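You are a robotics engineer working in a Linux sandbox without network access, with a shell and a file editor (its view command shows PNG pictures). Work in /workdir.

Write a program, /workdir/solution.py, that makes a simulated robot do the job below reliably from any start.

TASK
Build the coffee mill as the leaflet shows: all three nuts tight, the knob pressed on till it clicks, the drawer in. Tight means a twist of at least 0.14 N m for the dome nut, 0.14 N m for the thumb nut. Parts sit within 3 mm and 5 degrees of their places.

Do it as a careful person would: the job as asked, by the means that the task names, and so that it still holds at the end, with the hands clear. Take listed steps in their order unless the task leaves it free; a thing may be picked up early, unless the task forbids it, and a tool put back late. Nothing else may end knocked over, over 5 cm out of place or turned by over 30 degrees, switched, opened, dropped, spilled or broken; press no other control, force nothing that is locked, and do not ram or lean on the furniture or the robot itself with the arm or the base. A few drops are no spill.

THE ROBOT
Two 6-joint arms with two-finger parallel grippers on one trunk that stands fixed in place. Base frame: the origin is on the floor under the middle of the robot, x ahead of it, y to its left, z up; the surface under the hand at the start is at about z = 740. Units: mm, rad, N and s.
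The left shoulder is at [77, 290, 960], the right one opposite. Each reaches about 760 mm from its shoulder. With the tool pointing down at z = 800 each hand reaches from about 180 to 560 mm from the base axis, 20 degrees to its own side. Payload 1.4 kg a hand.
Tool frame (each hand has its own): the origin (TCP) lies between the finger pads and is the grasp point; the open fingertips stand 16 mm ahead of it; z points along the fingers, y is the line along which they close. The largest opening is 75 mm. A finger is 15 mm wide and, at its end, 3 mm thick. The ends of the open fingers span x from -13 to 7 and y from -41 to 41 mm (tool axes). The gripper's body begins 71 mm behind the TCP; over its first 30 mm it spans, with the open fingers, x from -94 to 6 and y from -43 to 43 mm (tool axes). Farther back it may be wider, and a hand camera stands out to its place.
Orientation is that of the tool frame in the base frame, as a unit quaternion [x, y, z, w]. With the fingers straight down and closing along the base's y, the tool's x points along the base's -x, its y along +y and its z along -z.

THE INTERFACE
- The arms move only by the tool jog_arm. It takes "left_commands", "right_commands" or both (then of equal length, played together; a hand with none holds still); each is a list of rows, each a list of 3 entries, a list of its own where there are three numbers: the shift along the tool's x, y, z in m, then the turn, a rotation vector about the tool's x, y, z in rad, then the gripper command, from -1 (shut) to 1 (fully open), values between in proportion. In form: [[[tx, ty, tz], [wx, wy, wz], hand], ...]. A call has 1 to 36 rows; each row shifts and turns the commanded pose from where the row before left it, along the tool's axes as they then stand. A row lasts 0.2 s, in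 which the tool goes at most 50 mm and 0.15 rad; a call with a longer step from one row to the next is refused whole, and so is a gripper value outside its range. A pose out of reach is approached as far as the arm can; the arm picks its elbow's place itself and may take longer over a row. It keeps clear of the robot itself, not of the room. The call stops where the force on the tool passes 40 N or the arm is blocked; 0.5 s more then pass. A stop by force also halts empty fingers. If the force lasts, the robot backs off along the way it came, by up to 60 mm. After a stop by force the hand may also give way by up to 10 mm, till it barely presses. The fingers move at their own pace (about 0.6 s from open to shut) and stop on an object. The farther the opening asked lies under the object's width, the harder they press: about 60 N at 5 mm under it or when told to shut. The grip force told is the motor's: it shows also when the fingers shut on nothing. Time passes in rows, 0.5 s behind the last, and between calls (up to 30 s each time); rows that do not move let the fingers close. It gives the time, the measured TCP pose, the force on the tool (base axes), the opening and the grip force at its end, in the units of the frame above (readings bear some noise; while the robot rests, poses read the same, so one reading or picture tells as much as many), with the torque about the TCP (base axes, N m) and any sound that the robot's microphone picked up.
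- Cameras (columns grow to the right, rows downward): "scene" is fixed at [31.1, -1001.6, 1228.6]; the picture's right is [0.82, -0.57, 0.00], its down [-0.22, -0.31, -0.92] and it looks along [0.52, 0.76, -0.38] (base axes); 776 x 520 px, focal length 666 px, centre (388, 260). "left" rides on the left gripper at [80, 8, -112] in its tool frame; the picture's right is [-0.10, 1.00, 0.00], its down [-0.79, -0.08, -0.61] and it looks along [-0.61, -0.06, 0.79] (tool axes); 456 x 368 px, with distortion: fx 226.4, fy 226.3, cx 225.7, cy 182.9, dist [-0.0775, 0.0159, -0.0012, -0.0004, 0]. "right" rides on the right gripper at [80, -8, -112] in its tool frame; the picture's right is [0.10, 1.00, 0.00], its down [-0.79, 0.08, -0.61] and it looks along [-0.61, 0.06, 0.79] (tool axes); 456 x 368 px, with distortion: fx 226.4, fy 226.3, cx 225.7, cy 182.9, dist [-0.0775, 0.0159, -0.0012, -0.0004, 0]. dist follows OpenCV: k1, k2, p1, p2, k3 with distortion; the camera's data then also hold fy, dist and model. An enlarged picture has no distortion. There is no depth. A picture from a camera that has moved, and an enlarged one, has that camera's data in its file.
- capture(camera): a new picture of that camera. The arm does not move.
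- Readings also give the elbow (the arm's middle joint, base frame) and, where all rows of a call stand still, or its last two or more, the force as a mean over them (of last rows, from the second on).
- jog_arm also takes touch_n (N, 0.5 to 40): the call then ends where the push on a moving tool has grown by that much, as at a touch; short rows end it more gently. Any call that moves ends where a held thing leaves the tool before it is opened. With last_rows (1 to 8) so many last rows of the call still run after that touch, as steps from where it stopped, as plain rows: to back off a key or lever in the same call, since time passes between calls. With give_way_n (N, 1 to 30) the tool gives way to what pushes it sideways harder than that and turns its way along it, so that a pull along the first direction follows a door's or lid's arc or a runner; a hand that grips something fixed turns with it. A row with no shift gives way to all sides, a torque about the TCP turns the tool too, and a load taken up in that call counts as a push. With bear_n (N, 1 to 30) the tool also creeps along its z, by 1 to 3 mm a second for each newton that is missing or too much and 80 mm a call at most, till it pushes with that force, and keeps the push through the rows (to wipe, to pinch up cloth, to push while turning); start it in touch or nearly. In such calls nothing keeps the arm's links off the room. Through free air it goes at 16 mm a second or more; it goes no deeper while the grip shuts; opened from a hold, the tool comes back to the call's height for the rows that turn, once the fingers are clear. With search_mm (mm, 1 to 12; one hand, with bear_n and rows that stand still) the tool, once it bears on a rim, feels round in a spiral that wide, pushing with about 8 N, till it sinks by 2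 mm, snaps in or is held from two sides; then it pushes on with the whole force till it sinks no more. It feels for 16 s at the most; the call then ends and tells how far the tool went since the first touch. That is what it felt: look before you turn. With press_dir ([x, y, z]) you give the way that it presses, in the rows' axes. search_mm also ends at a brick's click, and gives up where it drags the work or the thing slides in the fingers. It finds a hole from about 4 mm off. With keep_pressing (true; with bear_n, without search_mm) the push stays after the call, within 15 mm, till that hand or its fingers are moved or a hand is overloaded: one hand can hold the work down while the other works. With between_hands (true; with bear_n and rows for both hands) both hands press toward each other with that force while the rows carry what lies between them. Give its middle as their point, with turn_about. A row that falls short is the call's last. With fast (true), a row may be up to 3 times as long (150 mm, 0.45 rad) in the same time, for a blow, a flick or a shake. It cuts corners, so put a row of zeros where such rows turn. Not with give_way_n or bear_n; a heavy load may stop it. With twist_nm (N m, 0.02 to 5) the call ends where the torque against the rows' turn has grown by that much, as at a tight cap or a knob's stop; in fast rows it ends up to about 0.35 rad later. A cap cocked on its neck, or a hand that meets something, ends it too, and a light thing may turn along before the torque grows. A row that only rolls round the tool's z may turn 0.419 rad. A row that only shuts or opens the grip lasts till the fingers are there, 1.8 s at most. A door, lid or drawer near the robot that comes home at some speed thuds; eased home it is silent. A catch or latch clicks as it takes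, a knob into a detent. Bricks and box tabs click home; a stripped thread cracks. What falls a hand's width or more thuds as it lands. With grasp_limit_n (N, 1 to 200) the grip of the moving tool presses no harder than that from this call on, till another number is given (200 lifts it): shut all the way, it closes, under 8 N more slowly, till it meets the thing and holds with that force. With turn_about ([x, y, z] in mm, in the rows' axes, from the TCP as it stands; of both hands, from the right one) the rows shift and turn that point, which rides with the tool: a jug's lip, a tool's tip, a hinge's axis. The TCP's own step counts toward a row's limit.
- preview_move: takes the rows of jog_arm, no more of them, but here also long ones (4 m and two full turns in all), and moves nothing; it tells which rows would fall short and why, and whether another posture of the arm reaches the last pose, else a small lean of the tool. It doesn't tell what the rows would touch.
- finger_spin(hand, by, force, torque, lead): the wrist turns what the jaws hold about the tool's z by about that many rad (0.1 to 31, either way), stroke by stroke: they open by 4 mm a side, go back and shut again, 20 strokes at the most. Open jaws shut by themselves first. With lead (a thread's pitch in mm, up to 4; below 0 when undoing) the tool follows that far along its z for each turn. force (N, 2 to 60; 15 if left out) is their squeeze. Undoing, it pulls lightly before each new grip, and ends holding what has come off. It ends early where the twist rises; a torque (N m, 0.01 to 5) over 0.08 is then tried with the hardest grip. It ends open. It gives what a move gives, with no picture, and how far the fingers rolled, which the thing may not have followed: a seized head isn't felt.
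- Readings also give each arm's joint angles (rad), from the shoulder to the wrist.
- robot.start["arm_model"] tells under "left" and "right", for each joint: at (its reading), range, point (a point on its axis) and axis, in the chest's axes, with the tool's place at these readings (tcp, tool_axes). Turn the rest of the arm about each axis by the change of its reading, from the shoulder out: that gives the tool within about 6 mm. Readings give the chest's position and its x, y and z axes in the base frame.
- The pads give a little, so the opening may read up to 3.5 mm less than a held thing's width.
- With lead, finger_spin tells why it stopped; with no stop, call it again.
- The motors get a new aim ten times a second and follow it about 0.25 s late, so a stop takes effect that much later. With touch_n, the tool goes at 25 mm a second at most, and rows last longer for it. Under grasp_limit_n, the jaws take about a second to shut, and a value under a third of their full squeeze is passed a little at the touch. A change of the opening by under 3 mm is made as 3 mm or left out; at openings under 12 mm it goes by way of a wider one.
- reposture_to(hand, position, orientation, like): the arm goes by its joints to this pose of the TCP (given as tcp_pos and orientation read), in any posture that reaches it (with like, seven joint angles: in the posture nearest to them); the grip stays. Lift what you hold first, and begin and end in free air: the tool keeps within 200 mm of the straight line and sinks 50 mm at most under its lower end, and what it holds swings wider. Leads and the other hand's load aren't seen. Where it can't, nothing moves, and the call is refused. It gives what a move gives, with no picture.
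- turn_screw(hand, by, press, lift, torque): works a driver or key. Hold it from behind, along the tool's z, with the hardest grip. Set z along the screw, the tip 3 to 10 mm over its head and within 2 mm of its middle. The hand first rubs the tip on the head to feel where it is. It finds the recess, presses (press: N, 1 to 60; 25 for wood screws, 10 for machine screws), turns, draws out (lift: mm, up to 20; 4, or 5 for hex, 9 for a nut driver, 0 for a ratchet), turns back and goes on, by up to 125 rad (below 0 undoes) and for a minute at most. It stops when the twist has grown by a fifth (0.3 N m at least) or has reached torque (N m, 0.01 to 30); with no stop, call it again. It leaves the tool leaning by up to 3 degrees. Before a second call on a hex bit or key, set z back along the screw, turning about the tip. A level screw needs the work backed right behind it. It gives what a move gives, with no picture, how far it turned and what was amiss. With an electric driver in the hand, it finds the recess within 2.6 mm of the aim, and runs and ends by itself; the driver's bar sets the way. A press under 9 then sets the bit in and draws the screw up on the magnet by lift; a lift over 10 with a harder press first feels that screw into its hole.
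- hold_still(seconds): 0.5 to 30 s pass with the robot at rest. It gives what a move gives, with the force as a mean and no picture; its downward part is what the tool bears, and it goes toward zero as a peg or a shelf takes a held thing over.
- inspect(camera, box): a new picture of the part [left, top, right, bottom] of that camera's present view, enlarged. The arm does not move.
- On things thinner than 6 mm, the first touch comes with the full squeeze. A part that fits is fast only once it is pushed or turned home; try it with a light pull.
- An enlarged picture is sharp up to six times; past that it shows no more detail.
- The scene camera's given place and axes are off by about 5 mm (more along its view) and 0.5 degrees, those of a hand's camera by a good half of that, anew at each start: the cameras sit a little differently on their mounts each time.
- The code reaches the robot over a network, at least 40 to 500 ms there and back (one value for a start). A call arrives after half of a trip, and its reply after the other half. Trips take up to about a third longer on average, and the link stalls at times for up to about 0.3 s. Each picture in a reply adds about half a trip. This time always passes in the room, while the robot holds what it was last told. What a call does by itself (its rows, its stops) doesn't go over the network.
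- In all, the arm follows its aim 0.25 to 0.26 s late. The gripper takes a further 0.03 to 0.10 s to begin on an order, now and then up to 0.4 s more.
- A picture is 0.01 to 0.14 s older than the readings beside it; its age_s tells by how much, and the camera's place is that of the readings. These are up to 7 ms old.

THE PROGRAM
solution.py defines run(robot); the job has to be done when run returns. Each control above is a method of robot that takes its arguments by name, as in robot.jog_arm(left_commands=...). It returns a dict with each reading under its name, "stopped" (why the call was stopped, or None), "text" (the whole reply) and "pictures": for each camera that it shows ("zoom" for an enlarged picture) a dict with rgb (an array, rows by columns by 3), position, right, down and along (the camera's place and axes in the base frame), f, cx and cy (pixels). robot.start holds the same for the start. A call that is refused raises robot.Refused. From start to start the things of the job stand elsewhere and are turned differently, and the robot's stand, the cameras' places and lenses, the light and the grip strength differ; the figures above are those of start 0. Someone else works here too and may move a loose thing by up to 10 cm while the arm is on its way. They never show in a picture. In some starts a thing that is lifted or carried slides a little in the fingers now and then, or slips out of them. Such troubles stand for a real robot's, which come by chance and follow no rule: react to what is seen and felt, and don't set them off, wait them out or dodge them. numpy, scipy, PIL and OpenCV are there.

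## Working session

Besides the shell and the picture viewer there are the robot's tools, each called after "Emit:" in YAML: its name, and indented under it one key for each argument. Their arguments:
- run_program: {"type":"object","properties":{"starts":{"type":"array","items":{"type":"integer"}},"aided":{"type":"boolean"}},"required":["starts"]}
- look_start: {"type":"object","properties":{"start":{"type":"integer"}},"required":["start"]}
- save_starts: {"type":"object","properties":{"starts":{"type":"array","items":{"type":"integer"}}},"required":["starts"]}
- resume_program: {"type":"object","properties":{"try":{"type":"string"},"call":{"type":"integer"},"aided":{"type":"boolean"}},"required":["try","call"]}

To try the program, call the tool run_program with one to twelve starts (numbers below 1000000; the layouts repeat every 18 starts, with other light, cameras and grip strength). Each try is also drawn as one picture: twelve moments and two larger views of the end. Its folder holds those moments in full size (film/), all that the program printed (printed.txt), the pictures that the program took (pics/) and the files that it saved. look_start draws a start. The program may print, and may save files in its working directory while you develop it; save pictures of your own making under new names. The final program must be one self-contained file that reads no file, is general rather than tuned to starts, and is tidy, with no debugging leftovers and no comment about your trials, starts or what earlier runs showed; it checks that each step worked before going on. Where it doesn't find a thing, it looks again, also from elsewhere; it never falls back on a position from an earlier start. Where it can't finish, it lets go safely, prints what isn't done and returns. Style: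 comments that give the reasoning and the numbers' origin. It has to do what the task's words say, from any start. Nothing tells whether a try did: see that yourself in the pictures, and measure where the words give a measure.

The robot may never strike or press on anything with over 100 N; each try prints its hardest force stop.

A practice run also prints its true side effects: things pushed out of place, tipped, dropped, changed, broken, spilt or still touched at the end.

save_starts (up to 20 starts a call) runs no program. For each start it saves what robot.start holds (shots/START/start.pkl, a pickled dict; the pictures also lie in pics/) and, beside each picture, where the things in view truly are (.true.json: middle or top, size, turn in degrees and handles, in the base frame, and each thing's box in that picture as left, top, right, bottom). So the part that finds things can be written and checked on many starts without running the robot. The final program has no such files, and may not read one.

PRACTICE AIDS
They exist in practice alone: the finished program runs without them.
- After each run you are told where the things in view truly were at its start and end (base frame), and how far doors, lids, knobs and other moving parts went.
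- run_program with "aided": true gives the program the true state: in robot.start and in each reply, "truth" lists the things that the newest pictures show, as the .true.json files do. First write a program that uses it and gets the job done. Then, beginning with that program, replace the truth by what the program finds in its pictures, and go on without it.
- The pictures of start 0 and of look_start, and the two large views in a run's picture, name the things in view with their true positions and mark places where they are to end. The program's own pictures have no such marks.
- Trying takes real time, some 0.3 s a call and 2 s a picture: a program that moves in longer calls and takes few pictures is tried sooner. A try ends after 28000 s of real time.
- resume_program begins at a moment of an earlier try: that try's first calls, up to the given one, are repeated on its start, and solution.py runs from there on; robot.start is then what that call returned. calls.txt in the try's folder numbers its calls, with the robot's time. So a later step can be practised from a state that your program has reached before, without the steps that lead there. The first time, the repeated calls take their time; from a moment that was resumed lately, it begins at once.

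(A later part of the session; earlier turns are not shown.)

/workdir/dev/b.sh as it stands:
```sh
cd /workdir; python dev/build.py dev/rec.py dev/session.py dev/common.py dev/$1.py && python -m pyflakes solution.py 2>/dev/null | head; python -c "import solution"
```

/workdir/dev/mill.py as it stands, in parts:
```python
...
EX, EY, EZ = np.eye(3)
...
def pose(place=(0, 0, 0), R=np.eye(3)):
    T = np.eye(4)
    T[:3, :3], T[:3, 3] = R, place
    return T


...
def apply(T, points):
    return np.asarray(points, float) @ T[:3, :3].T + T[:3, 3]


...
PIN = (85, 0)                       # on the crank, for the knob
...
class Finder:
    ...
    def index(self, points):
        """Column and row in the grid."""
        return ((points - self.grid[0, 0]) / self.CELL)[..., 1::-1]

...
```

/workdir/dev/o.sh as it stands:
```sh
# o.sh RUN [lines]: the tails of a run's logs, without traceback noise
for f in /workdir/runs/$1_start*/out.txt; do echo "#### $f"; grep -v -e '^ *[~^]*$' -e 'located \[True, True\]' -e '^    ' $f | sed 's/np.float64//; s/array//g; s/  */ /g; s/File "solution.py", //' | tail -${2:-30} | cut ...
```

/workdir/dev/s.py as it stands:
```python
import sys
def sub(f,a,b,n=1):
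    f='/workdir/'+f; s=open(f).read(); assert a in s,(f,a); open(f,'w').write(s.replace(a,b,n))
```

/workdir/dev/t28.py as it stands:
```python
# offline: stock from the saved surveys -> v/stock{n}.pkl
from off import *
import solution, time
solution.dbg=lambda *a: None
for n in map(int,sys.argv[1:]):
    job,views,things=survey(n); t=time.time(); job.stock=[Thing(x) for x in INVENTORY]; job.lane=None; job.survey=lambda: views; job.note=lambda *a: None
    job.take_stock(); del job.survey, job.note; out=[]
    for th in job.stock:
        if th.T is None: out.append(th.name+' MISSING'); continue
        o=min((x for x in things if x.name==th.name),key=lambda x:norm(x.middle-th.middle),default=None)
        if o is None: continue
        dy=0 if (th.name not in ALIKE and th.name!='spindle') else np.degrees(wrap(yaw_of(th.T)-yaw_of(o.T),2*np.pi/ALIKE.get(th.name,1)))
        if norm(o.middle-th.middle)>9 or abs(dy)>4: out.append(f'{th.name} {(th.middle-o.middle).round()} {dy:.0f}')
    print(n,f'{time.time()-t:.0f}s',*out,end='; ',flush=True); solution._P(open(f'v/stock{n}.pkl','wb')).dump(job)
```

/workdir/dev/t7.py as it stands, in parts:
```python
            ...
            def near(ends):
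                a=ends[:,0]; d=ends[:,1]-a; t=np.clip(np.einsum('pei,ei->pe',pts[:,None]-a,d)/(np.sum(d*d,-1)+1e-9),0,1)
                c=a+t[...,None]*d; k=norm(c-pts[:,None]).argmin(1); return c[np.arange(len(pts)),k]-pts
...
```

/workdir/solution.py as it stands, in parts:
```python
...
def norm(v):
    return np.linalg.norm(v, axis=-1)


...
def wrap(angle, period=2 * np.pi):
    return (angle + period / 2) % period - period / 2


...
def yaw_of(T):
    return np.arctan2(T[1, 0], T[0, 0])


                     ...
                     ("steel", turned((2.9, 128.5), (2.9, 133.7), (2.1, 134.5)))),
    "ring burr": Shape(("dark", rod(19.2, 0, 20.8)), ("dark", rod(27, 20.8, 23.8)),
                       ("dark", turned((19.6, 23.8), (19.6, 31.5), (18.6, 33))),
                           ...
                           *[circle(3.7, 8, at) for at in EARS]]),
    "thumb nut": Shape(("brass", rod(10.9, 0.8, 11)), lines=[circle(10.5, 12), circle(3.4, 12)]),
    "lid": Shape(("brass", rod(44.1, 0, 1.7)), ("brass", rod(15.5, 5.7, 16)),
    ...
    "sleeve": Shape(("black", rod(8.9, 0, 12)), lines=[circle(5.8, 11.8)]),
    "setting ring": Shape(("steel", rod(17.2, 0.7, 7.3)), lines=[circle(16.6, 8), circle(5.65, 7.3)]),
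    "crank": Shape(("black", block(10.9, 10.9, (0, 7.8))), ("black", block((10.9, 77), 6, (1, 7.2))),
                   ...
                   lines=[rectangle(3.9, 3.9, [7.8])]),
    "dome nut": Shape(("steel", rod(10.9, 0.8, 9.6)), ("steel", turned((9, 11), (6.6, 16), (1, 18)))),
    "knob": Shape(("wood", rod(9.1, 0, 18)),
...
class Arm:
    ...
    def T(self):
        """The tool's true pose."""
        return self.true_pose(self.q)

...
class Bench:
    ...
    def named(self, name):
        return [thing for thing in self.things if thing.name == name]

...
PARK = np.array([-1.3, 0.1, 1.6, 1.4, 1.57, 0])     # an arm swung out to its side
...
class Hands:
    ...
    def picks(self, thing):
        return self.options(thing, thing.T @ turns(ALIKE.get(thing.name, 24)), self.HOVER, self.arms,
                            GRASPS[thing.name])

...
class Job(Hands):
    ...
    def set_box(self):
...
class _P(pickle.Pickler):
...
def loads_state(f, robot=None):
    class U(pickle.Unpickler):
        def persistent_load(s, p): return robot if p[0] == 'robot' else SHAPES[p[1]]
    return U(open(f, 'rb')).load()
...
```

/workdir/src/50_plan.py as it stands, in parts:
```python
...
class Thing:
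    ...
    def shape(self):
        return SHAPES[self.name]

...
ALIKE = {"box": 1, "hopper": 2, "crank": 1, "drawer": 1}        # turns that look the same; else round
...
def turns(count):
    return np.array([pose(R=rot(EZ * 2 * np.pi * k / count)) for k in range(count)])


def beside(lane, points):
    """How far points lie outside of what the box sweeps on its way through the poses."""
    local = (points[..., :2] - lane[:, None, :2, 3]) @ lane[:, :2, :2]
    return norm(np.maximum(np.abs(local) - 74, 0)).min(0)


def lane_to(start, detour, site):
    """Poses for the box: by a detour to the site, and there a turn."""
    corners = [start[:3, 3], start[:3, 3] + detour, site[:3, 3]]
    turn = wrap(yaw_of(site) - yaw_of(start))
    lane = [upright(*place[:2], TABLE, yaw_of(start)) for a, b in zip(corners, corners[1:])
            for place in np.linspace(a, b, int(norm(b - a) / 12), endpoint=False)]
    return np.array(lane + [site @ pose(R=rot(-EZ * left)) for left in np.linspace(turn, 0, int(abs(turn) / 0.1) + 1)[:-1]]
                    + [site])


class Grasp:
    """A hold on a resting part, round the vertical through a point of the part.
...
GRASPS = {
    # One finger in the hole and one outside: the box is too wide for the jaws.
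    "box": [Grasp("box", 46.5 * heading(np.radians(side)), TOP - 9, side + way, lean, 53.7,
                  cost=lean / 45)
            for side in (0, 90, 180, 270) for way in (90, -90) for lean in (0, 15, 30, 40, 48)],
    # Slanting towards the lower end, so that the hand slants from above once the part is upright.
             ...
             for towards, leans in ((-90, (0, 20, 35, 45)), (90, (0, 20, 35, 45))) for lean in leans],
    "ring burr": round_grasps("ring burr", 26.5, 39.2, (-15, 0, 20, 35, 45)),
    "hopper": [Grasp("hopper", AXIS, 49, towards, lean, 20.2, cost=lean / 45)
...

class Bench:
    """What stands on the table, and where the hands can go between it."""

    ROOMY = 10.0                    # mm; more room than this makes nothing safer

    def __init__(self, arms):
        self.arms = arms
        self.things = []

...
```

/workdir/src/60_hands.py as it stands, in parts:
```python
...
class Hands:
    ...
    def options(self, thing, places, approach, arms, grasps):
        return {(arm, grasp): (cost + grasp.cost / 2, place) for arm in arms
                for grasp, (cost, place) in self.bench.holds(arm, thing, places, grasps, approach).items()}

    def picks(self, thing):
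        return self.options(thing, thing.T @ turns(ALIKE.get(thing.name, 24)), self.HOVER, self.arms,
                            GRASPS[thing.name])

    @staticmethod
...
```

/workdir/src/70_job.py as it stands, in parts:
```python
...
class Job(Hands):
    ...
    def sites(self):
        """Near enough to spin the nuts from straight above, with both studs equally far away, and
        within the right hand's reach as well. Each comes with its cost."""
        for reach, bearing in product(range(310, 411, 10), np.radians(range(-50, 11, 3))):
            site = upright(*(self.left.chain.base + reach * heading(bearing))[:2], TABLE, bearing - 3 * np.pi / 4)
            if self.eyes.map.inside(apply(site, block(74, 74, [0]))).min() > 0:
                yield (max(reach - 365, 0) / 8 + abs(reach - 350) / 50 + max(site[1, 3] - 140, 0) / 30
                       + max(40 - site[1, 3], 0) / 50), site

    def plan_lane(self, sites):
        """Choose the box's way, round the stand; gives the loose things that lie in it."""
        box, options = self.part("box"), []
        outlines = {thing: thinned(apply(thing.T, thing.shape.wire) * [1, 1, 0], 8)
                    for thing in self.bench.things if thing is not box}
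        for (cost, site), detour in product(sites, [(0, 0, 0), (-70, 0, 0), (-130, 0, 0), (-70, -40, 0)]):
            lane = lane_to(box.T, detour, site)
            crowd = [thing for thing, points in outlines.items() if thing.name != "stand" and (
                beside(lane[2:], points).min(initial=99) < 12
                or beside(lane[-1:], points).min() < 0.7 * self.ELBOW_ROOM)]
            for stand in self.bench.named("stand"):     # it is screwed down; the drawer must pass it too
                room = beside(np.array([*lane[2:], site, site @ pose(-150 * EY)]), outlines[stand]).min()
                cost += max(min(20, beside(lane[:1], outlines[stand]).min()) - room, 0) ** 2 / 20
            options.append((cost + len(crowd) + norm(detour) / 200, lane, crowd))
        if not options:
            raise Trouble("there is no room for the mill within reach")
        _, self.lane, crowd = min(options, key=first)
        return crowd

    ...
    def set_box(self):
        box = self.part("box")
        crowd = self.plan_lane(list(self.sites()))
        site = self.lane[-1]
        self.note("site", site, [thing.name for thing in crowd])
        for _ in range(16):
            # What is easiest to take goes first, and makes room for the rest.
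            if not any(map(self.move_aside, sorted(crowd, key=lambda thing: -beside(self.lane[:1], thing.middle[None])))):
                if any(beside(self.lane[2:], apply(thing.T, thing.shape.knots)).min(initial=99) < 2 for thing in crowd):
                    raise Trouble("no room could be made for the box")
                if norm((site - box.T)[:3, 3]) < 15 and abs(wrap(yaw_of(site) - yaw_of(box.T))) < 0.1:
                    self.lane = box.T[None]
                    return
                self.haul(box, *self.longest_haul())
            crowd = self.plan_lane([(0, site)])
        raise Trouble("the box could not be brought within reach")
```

```bash
cd /workdir; export OMP_NUM_THREADS=1 OPENBLAS_NUM_THREADS=1; cat > dev/t29.py <<'E'
# kinematic dry run of set_box, then picks of every part
from off import *
import solution, time
solution.dbg=lambda *a: None
for n in map(int,sys.argv[1:]):
    job=loads_state(f'v/stock{n}.pkl'); t=time.time(); out=[]
    job.note=lambda k,*a: out.append(f'site {a[0][:2,3].round()} r{norm((a[0][:3,3]-job.left.chain.base)[:2]):.0f}') if k=='site' else (out.append('no:'+a[0].name[:4]) if k=='plan' and a[4] is None else None)
    def pick(arm,th,g): arm.held=th; return True
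    def put(arm,goal): out.append(f'{arm.side[0]}:{arm.held.name[:4]}'); arm.held.T=goal; arm.held=None
    def haul(box,arm,g,way):
        out.append(f'HAUL {arm.side[0]} lean{np.degrees(np.arccos(-g.T[2,2])):.0f} {norm((way[-1]-box.T)[:3,3]):.0f}mm {np.degrees(wrap(yaw_of(way[-1])-yaw_of(box.T))):.0f}'); box.T=way[-1]
    job.pick,job.put_down,job.haul=pick,put,haul
    for a in job.arms: a.q=PARK.copy()
    try: job.set_box()
    except Trouble as e: out.append('!! '+str(e))
    del job.note,job.pick,job.put_down,job.haul; solution._P(open(f'v/boxed{n}.pkl','wb')).dump(job)
    for name in ['spindle','ring burr','hopper','thumb nut','thumb nut','lid','sleeve','setting ring','crank','dome nut','knob','drawer']:
        ths=job.bench.named(name); ok=[th for th in ths if job.picks(th)]
        if not ok: out.append('NOPICK '+name)
        job.bench.things.remove((ok or ths)[0])
    print(n,f'{time.time()-t:.0f}s',' | '.join(out),flush=True)
E
python dev/t29.py `seq 18 26` > v/o1.txt & python dev/t29.py `seq 27 35` > v/o2.txt; wait; cat v/o1.txt v/o2.txt
```

```text
Traceback (most recent call last):
  File "/workdir/dev/t29.py", line 14, in <module>
    try: job.set_box()
         ~~~~~~~~~~~^^
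  File "/workdir/solution.py", line 1974, in set_box
    crowd = self.plan_lane([(0, site)])
  File "/workdir/solution.py", line 1922, in plan_lane
    beside(lane[2:], points).min(initial=99) < 12
    ~~~~~~^^^^^^^^^^^^^^^^^^
  File "/workdir/solution.py", line 1215, in beside
    return norm(np.maximum(np.abs(local) - 74, 0)).min(0)
           ~~~~~~~~~~~~~~~~~~~~~~~~~~~~~~~~~~~~~~~~~~~^^^
ValueError: zero-size array to reduction operation minimum which has no identity
Traceback (most recent call last):
  File "/workdir/dev/t29.py", line 14, in <module>
    try: job.set_box()
         ~~~~~~~~~~~^^
  File "/workdir/solution.py", line 1974, in set_box
    crowd = self.plan_lane([(0, site)])
  File "/workdir/solution.py", line 1922, in plan_lane
    beside(lane[2:], points).min(initial=99) < 12
    ~~~~~~^^^^^^^^^^^^^^^^^^
  File "/workdir/solution.py", line 1215, in beside
    return norm(np.maximum(np.abs(local) - 74, 0)).min(0)
           ~~~~~~~~~~~~~~~~~~~~~~~~~~~~~~~~~~~~~~~~~~~^^^
ValueError: zero-size array to reduction operation minimum which has no identity
```

```bash
cd /workdir; export OMP_NUM_THREADS=1 OPENBLAS_NUM_THREADS=1; python - <<'E'
import sys; sys.path.insert(0,'dev')
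from s import sub
sub('src/50_plan.py','''def lane_to(''','''def crowding(lane, points, margin):
    """How far the box on its way comes into a margin round the points, unless it starts that near."""
    return max((np.minimum(margin, beside(lane[:1], points) - 1) - beside(lane, points)).max(), 0)


def lane_to(''')
sub('src/70_job.py','''                beside(lane[2:], points).min(initial=99) < 12
                or beside(lane[-1:], points).min() < 0.7 * self.ELBOW_ROOM)]''','''                crowding(lane, points, 12) or beside(lane[-1:], points).min() < 0.7 * self.ELBOW_ROOM)]''')
sub('src/70_job.py','''                room = beside(np.array([*lane[2:], site, site @ pose(-150 * EY)]), outlines[stand]).min()
                cost += max(min(20, beside(lane[:1], outlines[stand]).min()) - room, 0) ** 2 / 20''','''                cost += crowding(np.array([*lane, site @ pose(-150 * EY)]), outlines[stand], 20) ** 2 / 20''')
sub('src/70_job.py','''                if any(beside(self.lane[2:], apply(thing.T, thing.shape.knots)).min(initial=99) < 2 for thing in crowd):''','''                if any(crowding(self.lane, apply(thing.T, thing.shape.knots), 2) for thing in crowd):''')
E
sh dev/b.sh e11; python dev/t29.py `seq 18 26` > v/o1.txt & python dev/t29.py `seq 27 35` > v/o2.txt; wait; cat v/o1.txt v/o2.txt
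```

```text
18 3s site [382.  99.] r380 | l:thum | l:sett | r:slee | HAUL r lean30 230mm 102
19 5s site [326.  43.] r370 | l:slee | l:sett | l:cran | HAUL r lean40 237mm 55
20 5s site [332.  64.] r360 | r:ring | l:knob | l:thum | HAUL l lean40 274mm 12 | HAUL l lean0 0mm 67
21 3s site [391. 159.] r360 | l:dome | l:spin | l:sett | r:slee | l:ring | HAUL l lean48 279mm -70
22 6s site [393. 138.] r370 | l:slee | l:thum | HAUL l lean30 207mm 99 | HAUL l lean0 0mm 35
23 3s site [332.  64.] r360 | l:sett | l:ring | HAUL r lean40 252mm 0 | HAUL l lean0 37mm 4
24 5s site [357. 114.] r350 | l:spin | l:cran | l:dome | HAUL l lean30 191mm -75 | NOPICK ring burr
25 4s site [347.  99.] r350 | l:thum | l:thum | HAUL l lean15 196mm -14
26 4s site [336.  85.] r350 | l:thum | l:slee | l:ring | l:thum | HAUL r lean15 266mm -79 | NOPICK spindle
27 2s site [404. 195.] r360 | l:thum | HAUL l lean48 299mm 101 | HAUL l lean0 0mm 47 | NOPICK spindle
28 3s site [391. 159.] r360 | l:ring | l:lid | l:thum | r:sett | HAUL r lean30 329mm 16
29 5s site [336.  85.] r350 | l:dome | l:ring | HAUL l lean30 250mm 23 | HAUL l lean0 0mm 151 | NOPICK spindle
30 7s site [298.  17.] r370 | l:knob | l:spin | HAUL r lean30 257mm 46 | HAUL l lean0 0mm 115
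31 5s site [285.  32.] r350 | l:thum | l:slee | l:sett | HAUL r lean30 277mm 0 | HAUL l lean0 12mm -85
32 2s site [392. 116.] r380 | l:thum | l:ring | l:spin | HAUL l lean48 283mm -80 | NOPICK crank
33 4s site [392. 116.] r380 | l:slee | l:spin | l:thum | l:thum | r:sett | HAUL l lean48 300mm 65 | HAUL l lean0 0mm 47
34 5s site [324.  70.] r350 | l:sett | l:thum | l:thum | HAUL l lean40 250mm 23 | HAUL l lean0 0mm 128
35 3s site [347.  99.] r350 | l:dome | l:cran | HAUL l lean15 179mm -84
```

```bash
cd /workdir; export OMP_NUM_THREADS=1 OPENBLAS_NUM_THREADS=1; python - <<'E'
import sys; sys.path.insert(0,'dev')
from s import sub
sub('src/50_plan.py','''class Bench:''','''# For what lies too far out for those, and only to bring it nearer. The spindle is taken askew,
# and swings into line as the fingers close.
ROUGH = {
    "spindle": [Grasp("spindle", (0, 0, z), low, towards + askew, lean, width, 13, 3 + abs(askew) / 20)
                for z, low, width in ((11, 9, 27), (45, 4, 10), (112, 1.5, 10)) for towards in (90, -90)
                for askew in range(-45, 46, 15) for lean in (40, 47, 50)],
    "crank": [Grasp("crank", (*PIN, 0), 11, towards, lean, 5.8, cost=3)
              for towards in range(0, 360, 30) for lean in (30, 40, 50)],
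    "knob": [Grasp("knob", (0, 0, 28), 7, towards + askew, 45, 30, 12, 3 + abs(askew) / 20)
             for towards in (90, -90) for askew in range(-75, 91, 15)],
}


class Bench:''')
sub('src/50_plan.py','(-15, 0, 20, 35, 45))','(-15, 0, 20, 35, 45, 53))')
sub('src/60_hands.py','''        return self.options(thing, thing.T @ turns(ALIKE.get(thing.name, 24)), self.HOVER, self.arms,
                            GRASPS[thing.name])
''','''        places = thing.T @ turns(ALIKE.get(thing.name, 24))
        return (self.options(thing, places, self.HOVER, self.arms, GRASPS[thing.name])
                or self.options(thing, places, self.HOVER, self.arms, ROUGH.get(thing.name, [])))
''')
sub('src/60_hands.py','''        return {(arm, grasp): (cost + grasp.cost / 2, place) for arm in arms
''','''        return {(arm, grasp): (cost + grasp.cost / 2, place) for arm in arms if grasps
''')
sub('src/70_job.py','''(max(reach - 365, 0) / 8 + abs(reach - 350) / 50 + max(site[1, 3] - 140, 0) / 30
                       + max(40 - site[1, 3], 0) / 50), site''','''max(reach - 365, 0) / 8 + abs(reach - 350) / 20 + abs(site[1, 3] - 135) / 20, site''')
sub('dev/t29.py',"        if not ok: out","        if ok and name in ROUGH and list(job.picks(ok[0]))[0][1] in ROUGH[name]: out.append(f'rough {name} {[(a.side[0],ROUGH[name].index(g),round(c,1)) for (a,g),(c,_) in job.picks(ok[0]).items()][:6]}')\n        if not ok: out")
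E
sh dev/b.sh e11; python dev/t29.py `seq 18 26` > v/o1.txt & python dev/t29.py `seq 27 35` > v/o2.txt; wait; cat v/o1.txt v/o2.txt | sed 's/np.float64//g'
```

```text
18 4s site [384. 121.] r370 | l:spin | l:thum | l:sett | r:slee | HAUL r lean40 246mm 105
19 5s site [366. 130.] r350 | l:spin | l:slee | l:sett | l:cran | HAUL l lean30 225mm 70
20 5s site [365. 109.] r360 | l:dome | l:knob | r:thum | l:sett | HAUL r lean40 254mm 88
21 3s site [391. 159.] r360 | l:dome | l:spin | l:sett | r:slee | l:ring | HAUL l lean48 279mm -70
22 7s site [375. 147.] r350 | l:slee | l:sett | l:thum | HAUL l lean30 226mm 99 | HAUL l lean0 0mm 35
23 3s site [332.  64.] r360 | l:sett | l:ring | HAUL r lean40 252mm 0 | HAUL l lean0 37mm 4
24 4s site [366. 130.] r350 | l:spin | l:cran | l:dome | HAUL l lean30 189mm -72
25 3s site [366. 130.] r350 | l:thum | l:thum | HAUL l lean15 176mm -8
26 5s site [366. 130.] r350 | l:thum | l:slee | l:lid | l:ring | r:thum | HAUL r lean30 282mm -70 | rough spindle [('l', 2, (3.1)), ('l', 3, (2.7)), ('l', 43, (3.0)), ('l', 84, (2.9)), ('l', 87, (2.8))]
27 3s site [404. 195.] r360 | l:thum | HAUL l lean48 299mm 101 | HAUL l lean0 0mm 47 | rough spindle [('l', 22, (3.0)), ('l', 23, (2.9)), ('l', 24, (2.6)), ('l', 25, (2.7)), ('l', 26, (2.6)), ('l', 27, (2.3))]
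28 3s site [391. 159.] r360 | l:ring | l:lid | l:thum | r:sett | HAUL r lean30 329mm 16
29 5s site [366. 131.] r350 | l:sett | l:dome | l:ring | HAUL l lean30 230mm -142 | HAUL l lean0 0mm -35 | rough spindle [('l', 27, (2.6))]
30 6s site [374. 147.] r350 | l:ring | l:slee | l:spin | l:thum | HAUL l lean40 255mm -134 | HAUL l lean0 0mm -41
31 4s site [336.  84.] r350 | l:thum | l:slee | l:lid | l:sett | HAUL r lean30 258mm -30 | HAUL l lean0 0mm -42
32 3s site [392. 116.] r380 | l:thum | l:ring | l:spin | HAUL l lean48 283mm -80 | rough crank [('r', 21, (2.1)), ('r', 24, (1.8)), ('r', 25, (1.8)), ('r', 26, (1.8)), ('r', 27, (1.8)), ('r', 28, (1.8))]
33 3s site [392. 116.] r380 | l:slee | l:spin | l:thum | l:thum | r:sett | HAUL l lean48 300mm 65 | HAUL l lean0 0mm 47
34 4s site [366. 130.] r350 | l:sett | l:thum | l:thum | HAUL l lean30 210mm 128 | HAUL l lean0 0mm 35
35 3s site [366. 130.] r350 | l:spin | l:cran | HAUL l lean15 167mm -78
```

```bash
cd /workdir
cat src/72_mill.py src/74_nuts.py; cat dev/e8.py
```

```text
    # Measuring the mill

    def two_views(self, watcher, points):
        """Enlarged pictures of the points from the left hand and from the watching one."""
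        wides = [(arm, self.eyes.look(arm)) for arm in (self.left, watcher) if arm]
        self.note("located", [wide.located for _, wide in wides])
        self.carry(self.left)
        return [self.close_up(arm, wide, points) for arm, wide in wides if wide.located or arm is self.left]

    def find_mill(self, watcher):
        box = self.part("box")
        self.refit(box, self.two_views(watcher, apply(box.T, box.shape.knots)), STANDING, 6)
        for thing in self.bench.things:
            if thing.seat is not None:
                thing.T = box.T @ thing.seat

    def fitted(self, thing):
        thing.seat = inv(self.part("box").T) @ thing.T

    def spindle_tip(self, views=()):
        """The spindle's pin stays in its bearing, but it may lean."""
        spindle = self.part("spindle")
        if views:
            self.refit(spindle, views, np.eye(6)[:, 3:5] * 0.02, 5)
            self.fitted(spindle)
        return apply(spindle.T, (0, 0, SPINDLE_TOP - SEATS["spindle"]))

    # Fitting a part

    def bring(self, thing, seats, rise, grasps=None):
        """Fetch a part and hold it a little more than rise over one of its seats on the box.

        Gives its goal there, and the hand that watches."""
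        box, arm = self.part("box"), self.left
        _, goal = self.fetch(thing, box.T @ seats, (rise + 8) * EZ, [arm], grasps)
        seat = inv(box.T) @ goal
        self.go(arm, self.over(goal, rise + 12))
        watcher = self.watch(arm, goal[:3, 3] + rise * EZ, [thing])
        self.find_mill(watcher)
        return box.T @ seat, watcher

    def over(self, goal, rise):
        """The left tool's pose that has the held part so high over the goal."""
        return shifted(goal, rise * EZ) @ inv(self.left.hold)

    def measure(self, watcher, *points):
        """See how the part sits in the fingers; gives the views, which also show the points."""
        arm = self.left
        views = self.two_views(watcher, np.vstack([apply(arm.held.T, arm.held.shape.knots), *points]))
        self.check_hold(arm, views)
        return views

    def line_up(self, goal, rise, mouth=0.0, turn=0.02):
        arm = self.left
        self.slide(arm, self.over(goal, rise + 5), 40, free=False)
        self.eyes.look(arm)
        arm.settle(self.over(goal, rise + 2.5), 0.7, apply(arm.hold, (0, 0, mouth)), turn)
        self.note("before", arm, self.over(goal, rise))

    def enter(self, goal, rise, depth, mouth=0.0, turn=0.02):
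        """Lower the held part through a narrow place, which it meets so high over the goal."""
        arm = self.left
        point = apply(arm.hold, (0, 0, mouth))
        self.line_up(goal, rise, mouth, turn)
        inside = self.over(goal, rise - depth)
        for radius in (2, 3.5, None):
            if arm.creep(inside, point, 1.3 * turn):
                self.carry(arm)
                self.note("inside", arm, inside)
                return
            self.note("stuck", arm, inside)
            if radius:
                self.wiggle(shifted(inside, (arm.T - inside)[2, 3] * EZ), radius)
        self.carry(arm)
        raise Trouble(f"the {arm.held.name} does not go in")

    def wiggle(self, tool, radius):
        """Feel for the hole in a small circle, pressing lightly."""
        arm, weight = self.left, self.left.load
        arm.bear(weight - 2.5)
        arm.follow([arm.angles(shifted(tool, radius * heading(angle) * (angle < 7)), 0.0)
                    for angle in np.arange(0, 8, 0.7)], free=False)
        arm.bear(weight)

    def set_home(self, goal, watcher, rise):
        """Press the held part onto its seat, leave it there, and see that it sits right."""
        arm, thing = self.left, self.left.held
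        self.slide(arm, self.over(goal, 0), 30, free=False)
        arm.bear(-4)
        self.note("pressed", arm, self.over(goal, 0))
        self.measure(watcher)
        self.note("seat", inv(goal) @ thing.T)
        if abs(thing.T[2, 3] - goal[2, 3]) > 2:
            raise Trouble(f"the {thing.name} does not reach its seat")
        self.leave(goal, watcher, rise)

    def leave(self, goal, watcher, rise):
        arm, thing = self.left, self.left.held
        self.release(arm)
        self.rise(arm, rise + 8)
        views = self.two_views(watcher, apply(thing.T, thing.shape.knots))
        self.refit(thing, views, np.diag([1, 1, 2, 0.02, 0.02, 0.02]), 4)
        self.note("left", inv(goal) @ thing.T, inv(self.part("box").T) @ thing.T)
        self.fitted(thing)
        return views

    def set_spindle(self):
        clear = TOP - SEATS["spindle"] + 5
        goal, watcher = self.bring(self.part("spindle"), seats_of("spindle"), clear)
        self.measure(watcher)
        self.enter(goal, 7, 5)          # the pin is 7 mm long
        self.set_home(goal, watcher, clear + 12)

    def over_spindle(self, name, seats, grasps=None):
        """Bring a part over the spindle's tip; gives its goal, that goal in line with the tip, and the watcher."""
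        clear = SPINDLE_TOP - SEATS[name]
        goal, watcher = self.bring(self.part(name), seats, clear, grasps)
        tip = self.spindle_tip(self.measure(watcher, self.spindle_tip() - 25 * EZ))
        return goal, shifted(goal, (tip - goal[:3, 3]) * [1, 1, 0]), watcher

    def set_burr(self):
        goal, in_line, watcher = self.over_spindle("ring burr", seats_of("ring burr"))
        clear = SPINDLE_TOP - SEATS["ring burr"]
        self.slide(self.left, self.over(in_line, clear + 5))
        self.slide(self.left, self.over(in_line, clear - 35))
        self.enter(goal, TOP - SEATS["ring burr"], 5)
        self.set_home(goal, watcher, clear)

    def set_hopper(self):
        goal, in_line, watcher = self.over_spindle("hopper", seats_of("hopper", 2, np.pi / 4))
        clear = SPINDLE_TOP - SEATS["hopper"]
        self.enter(in_line, clear - BOSS, SHOULDERS, BOSS)
        self.enter(goal, STUD_TOP - TOP, 4, turn=0.007)
        self.set_home(goal, watcher, clear)

    def set_lid(self):
        _, in_line, watcher = self.over_spindle("lid", seats_of("lid"))
        clear = SPINDLE_TOP - SEATS["lid"]
        self.slide(self.left, self.over(in_line, clear + 5))
        # Its bore is wide for the spindle, but narrow for the hopper's boss, on which the sleeve sits.
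        self.enter(in_line, SEATS["sleeve"] - SEATS["lid"] - LID_BORE, 6, LID_BORE)
        self.set_home(in_line, watcher, clear)

    def slip_on(self, name):
        goal, in_line, watcher = self.over_spindle(name, seats_of(name))
        clear = SPINDLE_TOP - SEATS[name]
        self.enter(in_line, clear, SHOULDERS)
        self.set_home(goal, watcher, clear)

    # The nuts

    def free_turn(self, nut, seat):
        """The first and last heading of the longest stroke that the left hand can give a nut."""
        arm, grasp = self.left, GRASPS[nut.name][0]
        hand, solids = gripper(LOOSE, True), self.bench.solids([nut], arm)
        if self.right.held is None:     # then it will make way
            solids.pop()

        def free(yaw):
            tools = [upright(*seat[:3, 3] + rise * EZ, yaw) @ grasp.T for rise in (2, 7)]
            return all(arm.reaches(T) and min(hand.gap(T, *solid) for solid in solids) > 2 for T in tools)

        outward = np.arctan2(*(seat[:3, 3] - arm.chain.base)[1::-1])
        runs = [list(run) for fits, run in groupby(outward + np.radians(range(120, -121, -5)), free) if fits]
        run = max(runs, key=len, default=[])
        if len(run) < 10:
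            raise Trouble(f"there is no room to turn the {nut.name}")
        return run[0], run[-1]

    def stroke(self, nut, last, step):
        """Turn the gripped nut on to the heading last; gives whether it met resistance."""
        arm, grasp = self.left, GRASPS[nut.name][0]
        centre, yaw = nut.T[:3, 3], yaw_of(arm.T @ inv(grasp.T))
        commands = arm.led(arm.arc_to(upright(*centre, yaw) @ grasp.T, centre, -clockwise(yaw, last), step, PITCH))
        stopped = arm.play([*commands, commands[-1]], False, fast=True, twist_nm=0.12)
        turned = clockwise(yaw, yaw_of(arm.T @ inv(grasp.T)))
        nut.T = upright(*centre - EZ * PITCH * turned / (2 * np.pi), yaw - turned)
        self.note("stroke", arm, nut.T @ grasp.T, arm.torque, np.degrees(turned))
        return stopped is not None

    def turn_back(self, nut, first, step):
        arm, grasp = self.left, GRASPS[nut.name][0]
        arm.opening = LOOSE
        arm.play([arm.q] * 2, False)
        arm.follow(arm.arc_to(nut.T @ grasp.T, nut.T[:3, 3], clockwise(first, yaw_of(nut.T), 1.5), step), fast=True)
        nut.T = upright(*nut.T[:3, 3], first)
        self.note("back", arm, nut.T @ grasp.T)

    def tighten(self, nut, last):
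        """Turn on by degrees until the wrist feels the twist; False if the stroke ends first."""
        arm, grasp = self.left, GRASPS[nut.name][0]
        while clockwise(yaw_of(nut.T), last) > 0.05:
            before = arm.angles(nut.T @ grasp.T)
            # Once the nut is hard down, the twist grows by 4 N m for each radian of the command.
            nut.T = nut.T @ pose(R=rot(-EZ * np.clip((1.3 * TIGHT - arm.torque[2]) / 4, 0.03, 0.08)))
            q = arm.angles(nut.T @ grasp.T, 0.0)
            arm.play([q + arm.band * np.clip((q - before) / 0.002, -1, 1)] * 2, False)
            self.note("twist", arm, nut.T @ grasp.T, arm.torque)
            if arm.torque[2] > TIGHT:
                return True
        return False

    def caught(self):
        """Whether the thread holds the nut against a light tug aside."""
        arm, start = self.left, self.left.T
        tug = 9 * start[:3, 1] + 3 * EZ
        self.slide(arm, shifted(start, tug), 30, free=False)
        self.note("tug", arm, start)
        return (arm.T - start)[:3, 3] @ unit(tug) < 4.5

    def start_nut(self, seat, clear, first, last):
        """Set the held nut on the tip of its thread, which is so long, and turn it till it catches."""
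        arm, nut = self.left, self.left.held
        seat = upright(*seat[:3, 3], first - 0.05)
        for radius in (1.2, 2.2, 3.2):
            arm.follow(arm.arc_to(arm.T, nut.T[:3, 3], clockwise(first - 0.05, yaw_of(nut.T), 1.5), 0.12))
            self.line_up(seat, clear)
            arm.creep(self.over(seat, clear - 0.5), arm.hold[:3, 3])
            self.note("on tip", arm, self.over(seat, clear))
            self.wiggle(arm.T, radius)
            self.carry(arm)
            self.note("wiggled", arm, self.over(seat, clear))
            nut.T = upright(*nut.T[:3, 3], yaw_of(nut.T))
            arm.held = None
            arm.bear(-3)
            self.stroke(nut, last, 0.12)
            arm.bear(0)
            if self.caught():
                return
            arm.held = nut
            self.rise(arm, 10)
        raise Trouble(f"the {nut.name} does not catch its thread")

    def run_down(self, nut, seat, clear, watcher):
        """Screw on the nut, which the left hand holds over its thread."""
        arm, grasp = self.left, GRASPS[nut.name][0]
        first, last = self.free_turn(nut, seat)
        self.note("range", np.degrees([first, last]))
        self.start_nut(seat, clear, first, last)
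        for count in range(40):
            self.turn_back(nut, first, 0.25 if count else 0.12)
            if count % 4 == 0:
                self.refit(nut, self.two_views(watcher, apply(nut.T, nut.shape.knots)),
                           np.eye(6)[:, :3] * [2, 2, 1], 3)
                self.note("nut", inv(seat) @ nut.T)
            arm.settle(nut.T @ grasp.T, 2.5, (0, 0, TIP), 0.035)
            self.grip(arm, 0)
            if self.stroke(nut, last, 0.25) and self.tighten(nut, last):
                return
        raise Trouble(f"the {nut.name} does not get tight")

    def leave_nut(self, nut, seat, watcher):
        arm = self.left
        arm.opening = LOOSE
        arm.play([arm.q] * 3, False)
        self.rise(arm, 35)
        self.refit(nut, self.two_views(watcher, apply(nut.T, nut.shape.knots)), np.eye(6)[:, :3] * 2, 3)
        self.note("nut", inv(seat) @ nut.T)
        self.fitted(nut)

    def set_thumb_nut(self, stud):
        nut, box = self.part("thumb nut"), self.part("box")
        seat = pose((*stud, SEATS["thumb nut"]))
        first, _ = self.free_turn(nut, box.T @ seat)
        clear = STUD_TOP - SEATS["thumb nut"]
        # From 20 mm over the stud, the hand's own camera still sees it under the nut.
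        seats = np.array([seat @ upright(0, 0, 0, first - yaw_of(box.T) - less) for less in (0.1, 0.3)])
        goal, watcher = self.bring(nut, seats, clear + 18, GRASPS["thumb nut"][:1])
        tip = Thing("stud", box.T @ pose((*stud, 0)))
        self.refit(tip, self.measure(watcher, apply(tip.T, tip.shape.knots)),
                   np.eye(6)[:, :3] * [1.5, 1.5, 0.5], 3, box)
        goal = shifted(goal, (tip.T - goal)[:3, 3] * [1, 1, 0])
        self.run_down(nut, goal, clear, watcher)
        self.leave_nut(nut, goal, watcher)
from functools import partial
STEPS = [('box', Job.set_box), ('spindle', Job.set_spindle), ('burr', Job.set_burr), ('hopper', Job.set_hopper)]
STEPS += [(f'nut{k}', partial(Job.set_thumb_nut, stud=STUDS[k])) for k in range(2)]
STEPS += [('lid', Job.set_lid)] + [(n, partial(Job.slip_on, name=n)) for n in ('sleeve', 'setting ring')]
STEPS += [('crank', Job.set_crank), ('dome', Job.set_dome_nut), ('knob', Job.set_knob), ('press', Job.press_knob), ('drawer', Job.set_drawer), ('shut', Job.shut_drawer)]
```

```bash
cd /workdir; cat src/76_top.py
```

```text
    # The crank, its nut and its knob

    def look_over(self, point):
        """Bring the empty left hand's camera nearly over a point of the mill; gives the watcher."""
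        arm = self.left
        outward = np.arctan2(*(point - arm.chain.base)[1::-1])
        arm.opening = Arm.OPEN
        tools = [pose(point + 35 * heading(outward) + 40 * EZ, hand_axes(outward, lean))
                 for lean in (0, 0.1, 0.2, 0.3, 0.45)]     # so high up, the wrist can't bend straight down
        self.go(arm, next(filter(arm.reaches, tools), tools[-1]))
        watcher = self.watch(arm, point, [])
        self.find_mill(watcher)
        return watcher

    def find_square(self):
        """The turn from the box's x to the nearest flat of the spindle's square."""
        spindle, box = self.part("spindle"), self.part("box")
        watcher = self.look_over(self.spindle_tip())
        views = self.two_views(watcher, [self.spindle_tip(), self.spindle_tip() - 15 * EZ])
        square = Thing("square", upright(*self.spindle_tip(views)[:2], spindle.T[2, 3]))
        self.refit(square, views, np.diag([0.6, 0.6, 0.4, 0, 0, 0.05]), 1, spindle,
                   [square.T @ turn for turn in turns(72)[:18]])
        return wrap(yaw_of(square.T) - yaw_of(box.T), np.pi / 2)

    def crank_error(self):
        """The turn that would bring the crank to where the leaflet shows it."""
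        return wrap(yaw_of(self.part("box").T) - yaw_of(self.part("crank").T))

    def swing_crank(self):
        """With the left hand on the crank's nut or knob."""
        arm, crank, angle = self.left, self.part("crank"), self.crank_error()
        if abs(angle) > 0.03:
            grip = inv(arm.T) @ crank.T
            arm.follow(arm.arc_to(arm.T, crank.T[:3, 3], angle, 0.05), free=False)
            crank.T = upright(*crank.T[:3, 3], yaw_of(arm.T @ grip))
            self.carry(arm)
            self.note("swung", arm, arm.T, np.degrees([angle, wrap(yaw_of(self.part("box").T) - yaw_of(crank.T))]))

    def set_crank(self):
        """On the flat that points it at the right arm, which has to hold it for the nut."""
        arm, box = self.left, self.part("box")
        towards = np.arctan2(*(self.right.chain.base - box.T[:3, 3])[1::-1]) + 0.2 - yaw_of(box.T)
        yaw = towards + wrap(self.find_square() - towards, np.pi / 2)
        _, in_line, watcher = self.over_spindle("crank", seats_of("crank", 1, yaw))
        clear = SPINDLE_TOP - SEATS["crank"]
        self.enter(in_line, clear, clear - 4, turn=0.015)
        self.set_home(in_line, watcher, clear + 10)

    def hold_crank(self):
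        """The right hand takes the crank's pin, from the side so as to stay under the left one,
        and lifts the crank level."""
        arm, crank = self.right, self.part("crank")
        level = upright(*self.spindle_tip()[:2], TABLE + SEATS["crank"] - 1, yaw_of(crank.T))
        ways = [(sum(costs), grasp) for grasp in STEADY for costs in [
            [cost for T in (crank.T, level) for cost, _ in self.bench.holds(
                arm, crank, T[None], [grasp], -40 * (T @ grasp.T)[:3, 2]).values()] + [2 * grasp.cost]]
                if len(costs) == 3]
        if not ways:
            raise Trouble("the crank cannot be held")
        arm.grasp = min(ways, key=lambda way: way[0])[1]
        arm.opening, tool = arm.grasp.opening, crank.T @ arm.grasp.T
        self.note("steady", STEADY.index(arm.grasp), len(ways))
        self.go(arm, shifted(tool, -40 * tool[:3, 2]))
        self.eyes.look(arm)
        self.slide(arm, shifted(tool, 4 * tool[:3, 2]), 30)
        arm.settle(shifted(tool, 4 * tool[:3, 2]), 2.5, turn=0.04)
        self.grip(arm, 0)
        self.note("shut", arm, tool)
        arm.held, arm.hold = crank, inv(arm.T) @ crank.T
        if arm.width < 2:
            raise Trouble("the right hand has missed the crank")
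        self.slide(arm, level @ inv(arm.hold), 20, free=False)
        self.note("level", arm, level @ inv(arm.hold), diff(level, crank.T))

    def let_go_of_crank(self):
        arm = self.right
        arm.play([arm.q], False)
        self.release(arm)
        self.slide(arm, shifted(arm.T, -50 * arm.T[:3, 2]))

    def set_dome_nut(self):
        nut, box, crank = self.part("dome nut"), self.part("box"), self.part("crank")
        outward = np.arctan2(*(box.T[:3, 3] - self.left.chain.base)[1::-1])
        seats = seats_of("dome nut", 1, outward + 0.3 - yaw_of(box.T))
        _, in_line, watcher = self.over_spindle("dome nut", seats, GRASPS["dome nut"][:1])
        self.find_crank(watcher)
        self.hold_crank()
        self.run_down(nut, in_line, SPINDLE_TOP - SEATS["dome nut"], None)
        self.let_go_of_crank()
        self.park(self.right)
        # By its tight nut the crank is turned on to where the leaflet shows it.
        self.turn_back(nut, np.mean(self.free_turn(nut, in_line)) - self.crank_error() / 2, 0.25)
        self.grip(self.left, 0)
        self.swing_crank()
        self.leave_nut(nut, in_line, None)
        self.fitted(crank)

    def find_crank(self, watcher):
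        """Until its nut is on, the crank hangs down by up to a quarter of a radian."""
        crank = self.part("crank")
        level = upright(*self.spindle_tip()[:2], TABLE + SEATS["crank"], yaw_of(crank.T))
        poses = [level @ pose(15 * droop * EZ, rot(droop * EY)) for droop in (0, 0.12, 0.24)]
        views = self.two_views(watcher, np.vstack([apply(T, crank.shape.knots) for T in poses]))
        self.refit(crank, views, np.diag([1, 1, 1, 0.05, 0.05, 0.1]), 8, starts=poses)
        self.fitted(crank)

    def set_knob(self):
        arm, knob, crank = self.left, self.part("knob"), self.part("crank")
        self.find_crank(self.look_over(crank.middle + 20 * EZ))
        seat = pose((*PIN, SEATS["knob"] - SEATS["crank"]))
        goal, watcher = self.bring(knob, crank.seat @ seat @ turns(24), PIN_LENGTH + 12)
        self.find_crank(watcher)
        self.measure(watcher)
        goal = upright(*(crank.T @ seat)[:3, 3], yaw_of(goal))
        self.enter(goal, PIN_LENGTH, 6)
        self.slide(arm, self.over(goal, 0), 20, free=False)
        arm.bear(-3)
        self.note("pressed", arm, self.over(goal, 0))
        self.leave(goal, watcher, 30)

    def press_knob(self):
        """Take the knob from above and press it home."""
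        arm, knob, crank = self.left, self.part("knob"), self.part("crank")
        outward = np.arctan2(*(knob.middle - arm.chain.base)[1::-1])
        knob.T = upright(*knob.T[:3, 3], outward)
        if not self.take(arm, knob, PRESS, 27 * EZ):
            raise Trouble("the knob was missed")
        arm.load_point = apply(arm.hold, (0, 0, 28))
        for force in (12, 20, 28, 36):
            clicked = arm.push(force)
            self.carry(arm)
            self.note("push", arm, knob.T @ PRESS.T, force, (inv(crank.T) @ knob.T)[:3, 3])
            if clicked:
                break
        self.swing_crank()
        self.leave(crank.T @ pose((*PIN, 8)), None, 30)

    # The drawer

    def pulled_out(self, distance, rise=0.0):
        """The drawer's pose when it stands out of the box by so much."""
        return self.part("box").T @ pose((0, -69.8 - distance, FLOOR + rise))

    def set_drawer(self):
        """Into its opening, which leaves 1.4 mm to each side and 3 mm above, as far as the hand can go."""
        arm, drawer, box = self.left, self.part("drawer"), self.part("box")

        def tool(distance, rise=1.5):
            return self.pulled_out(distance, rise) @ inv(arm.hold)

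        self.fetch(drawer, self.pulled_out(38, 2)[None], -95 * box.T[:3, 1], [arm], GRASPS["drawer"][:16])
        self.go(arm, tool(DEPTH + 20, 20))
        watcher = self.watch(arm, self.pulled_out(30, 50)[:3, 3], [drawer])
        for radius in (3, 6, 9):
            self.find_mill(watcher)
            self.measure(watcher)
            self.slide(arm, tool(DEPTH + 10, 3), 40, free=False)
            self.measure(watcher)
            end, (across, inwards, _) = apply(arm.hold, (0, DEPTH, 0)), box.T[:3, :3].T
            arm.settle(tool(DEPTH + 5), 0.7, end, 0.012)
            self.note("before", arm, tool(DEPTH + 5))
            if not arm.creep(tool(DEPTH - 5), end, 0.02, inwards):
                self.note("stuck", arm, tool(DEPTH - 5))
                arm.follow([arm.angles(shifted(tool(DEPTH - 9), radius * (angle < 7) * (
                    across * np.cos(angle) + EZ * np.sin(angle) / 2)), 0.0)
                            for angle in np.arange(0, 8, 0.7)], free=False)
            self.note("drawer", arm, tool(DEPTH - 5))
            if (arm.T - tool(DEPTH))[:3, 3] @ inwards > 3:
                break
            self.slide(arm, tool(DEPTH + 15, 4), 30, free=False)
        else:
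            raise Trouble("the drawer does not go in")
        for distance in (90, 64, 38):
            self.slide(arm, tool(distance), 25, free=False)
            self.note("drawer", arm, tool(distance))
            if norm((arm.T - tool(distance))[:3, 3]) > 14:
                raise Trouble("the drawer jams")
        self.release(arm)
        self.rise(arm, 45)
        drawer.T = self.pulled_out(-(inv(self.pulled_out(0)) @ drawer.T)[1, 3])
        self.find_drawer(watcher)

    def find_drawer(self, watcher):
        drawer, box = self.part("drawer"), self.part("box")
        along = np.c_[np.r_[10 * box.T[:3, 1], 0, 0, 0], np.diag([1.5, 1.5, 0.5, 0, 0, 0.015])]
        self.refit(drawer, self.two_views(watcher, apply(drawer.T, block(56, (-30, 0), (0, 41)))), along, 6)
        self.fitted(drawer)
        self.note("drawer at", drawer.seat)

    def shut_drawer(self):
        arm, drawer, box = self.left, self.part("drawer"), self.part("box")
        inwards = box.T[:3, 1]
        R = hand_axes(yaw_of(box.T) + np.pi / 2, np.radians(40))
        face = apply(drawer.T, (0, -28, 21.5))
        way = -69.8 - drawer.seat[1, 3]
        tool = pose(face - R @ (-3, 0, TIP), R)
        arm.opening = 0
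        self.go(arm, shifted(tool, -15 * inwards))
        self.eyes.look(arm)
        arm.settle(shifted(tool, -10 * inwards), 2)
        self.slide(arm, shifted(tool, (way - 6) * inwards), 25, free=False)
        self.note("pushed", arm, shifted(tool, way * inwards))
        self.slide(arm, shifted(tool, (way + 5) * inwards), 8, free=False)
        self.note("pushed", arm, shifted(tool, way * inwards))
        drawer.seat[1, 3] += (arm.T - tool)[:3, 3] @ inwards
        self.slide(arm, shifted(arm.T, -30 * inwards + 30 * EZ), free=False)
        self.find_mill(None)
        self.find_drawer(None)
```

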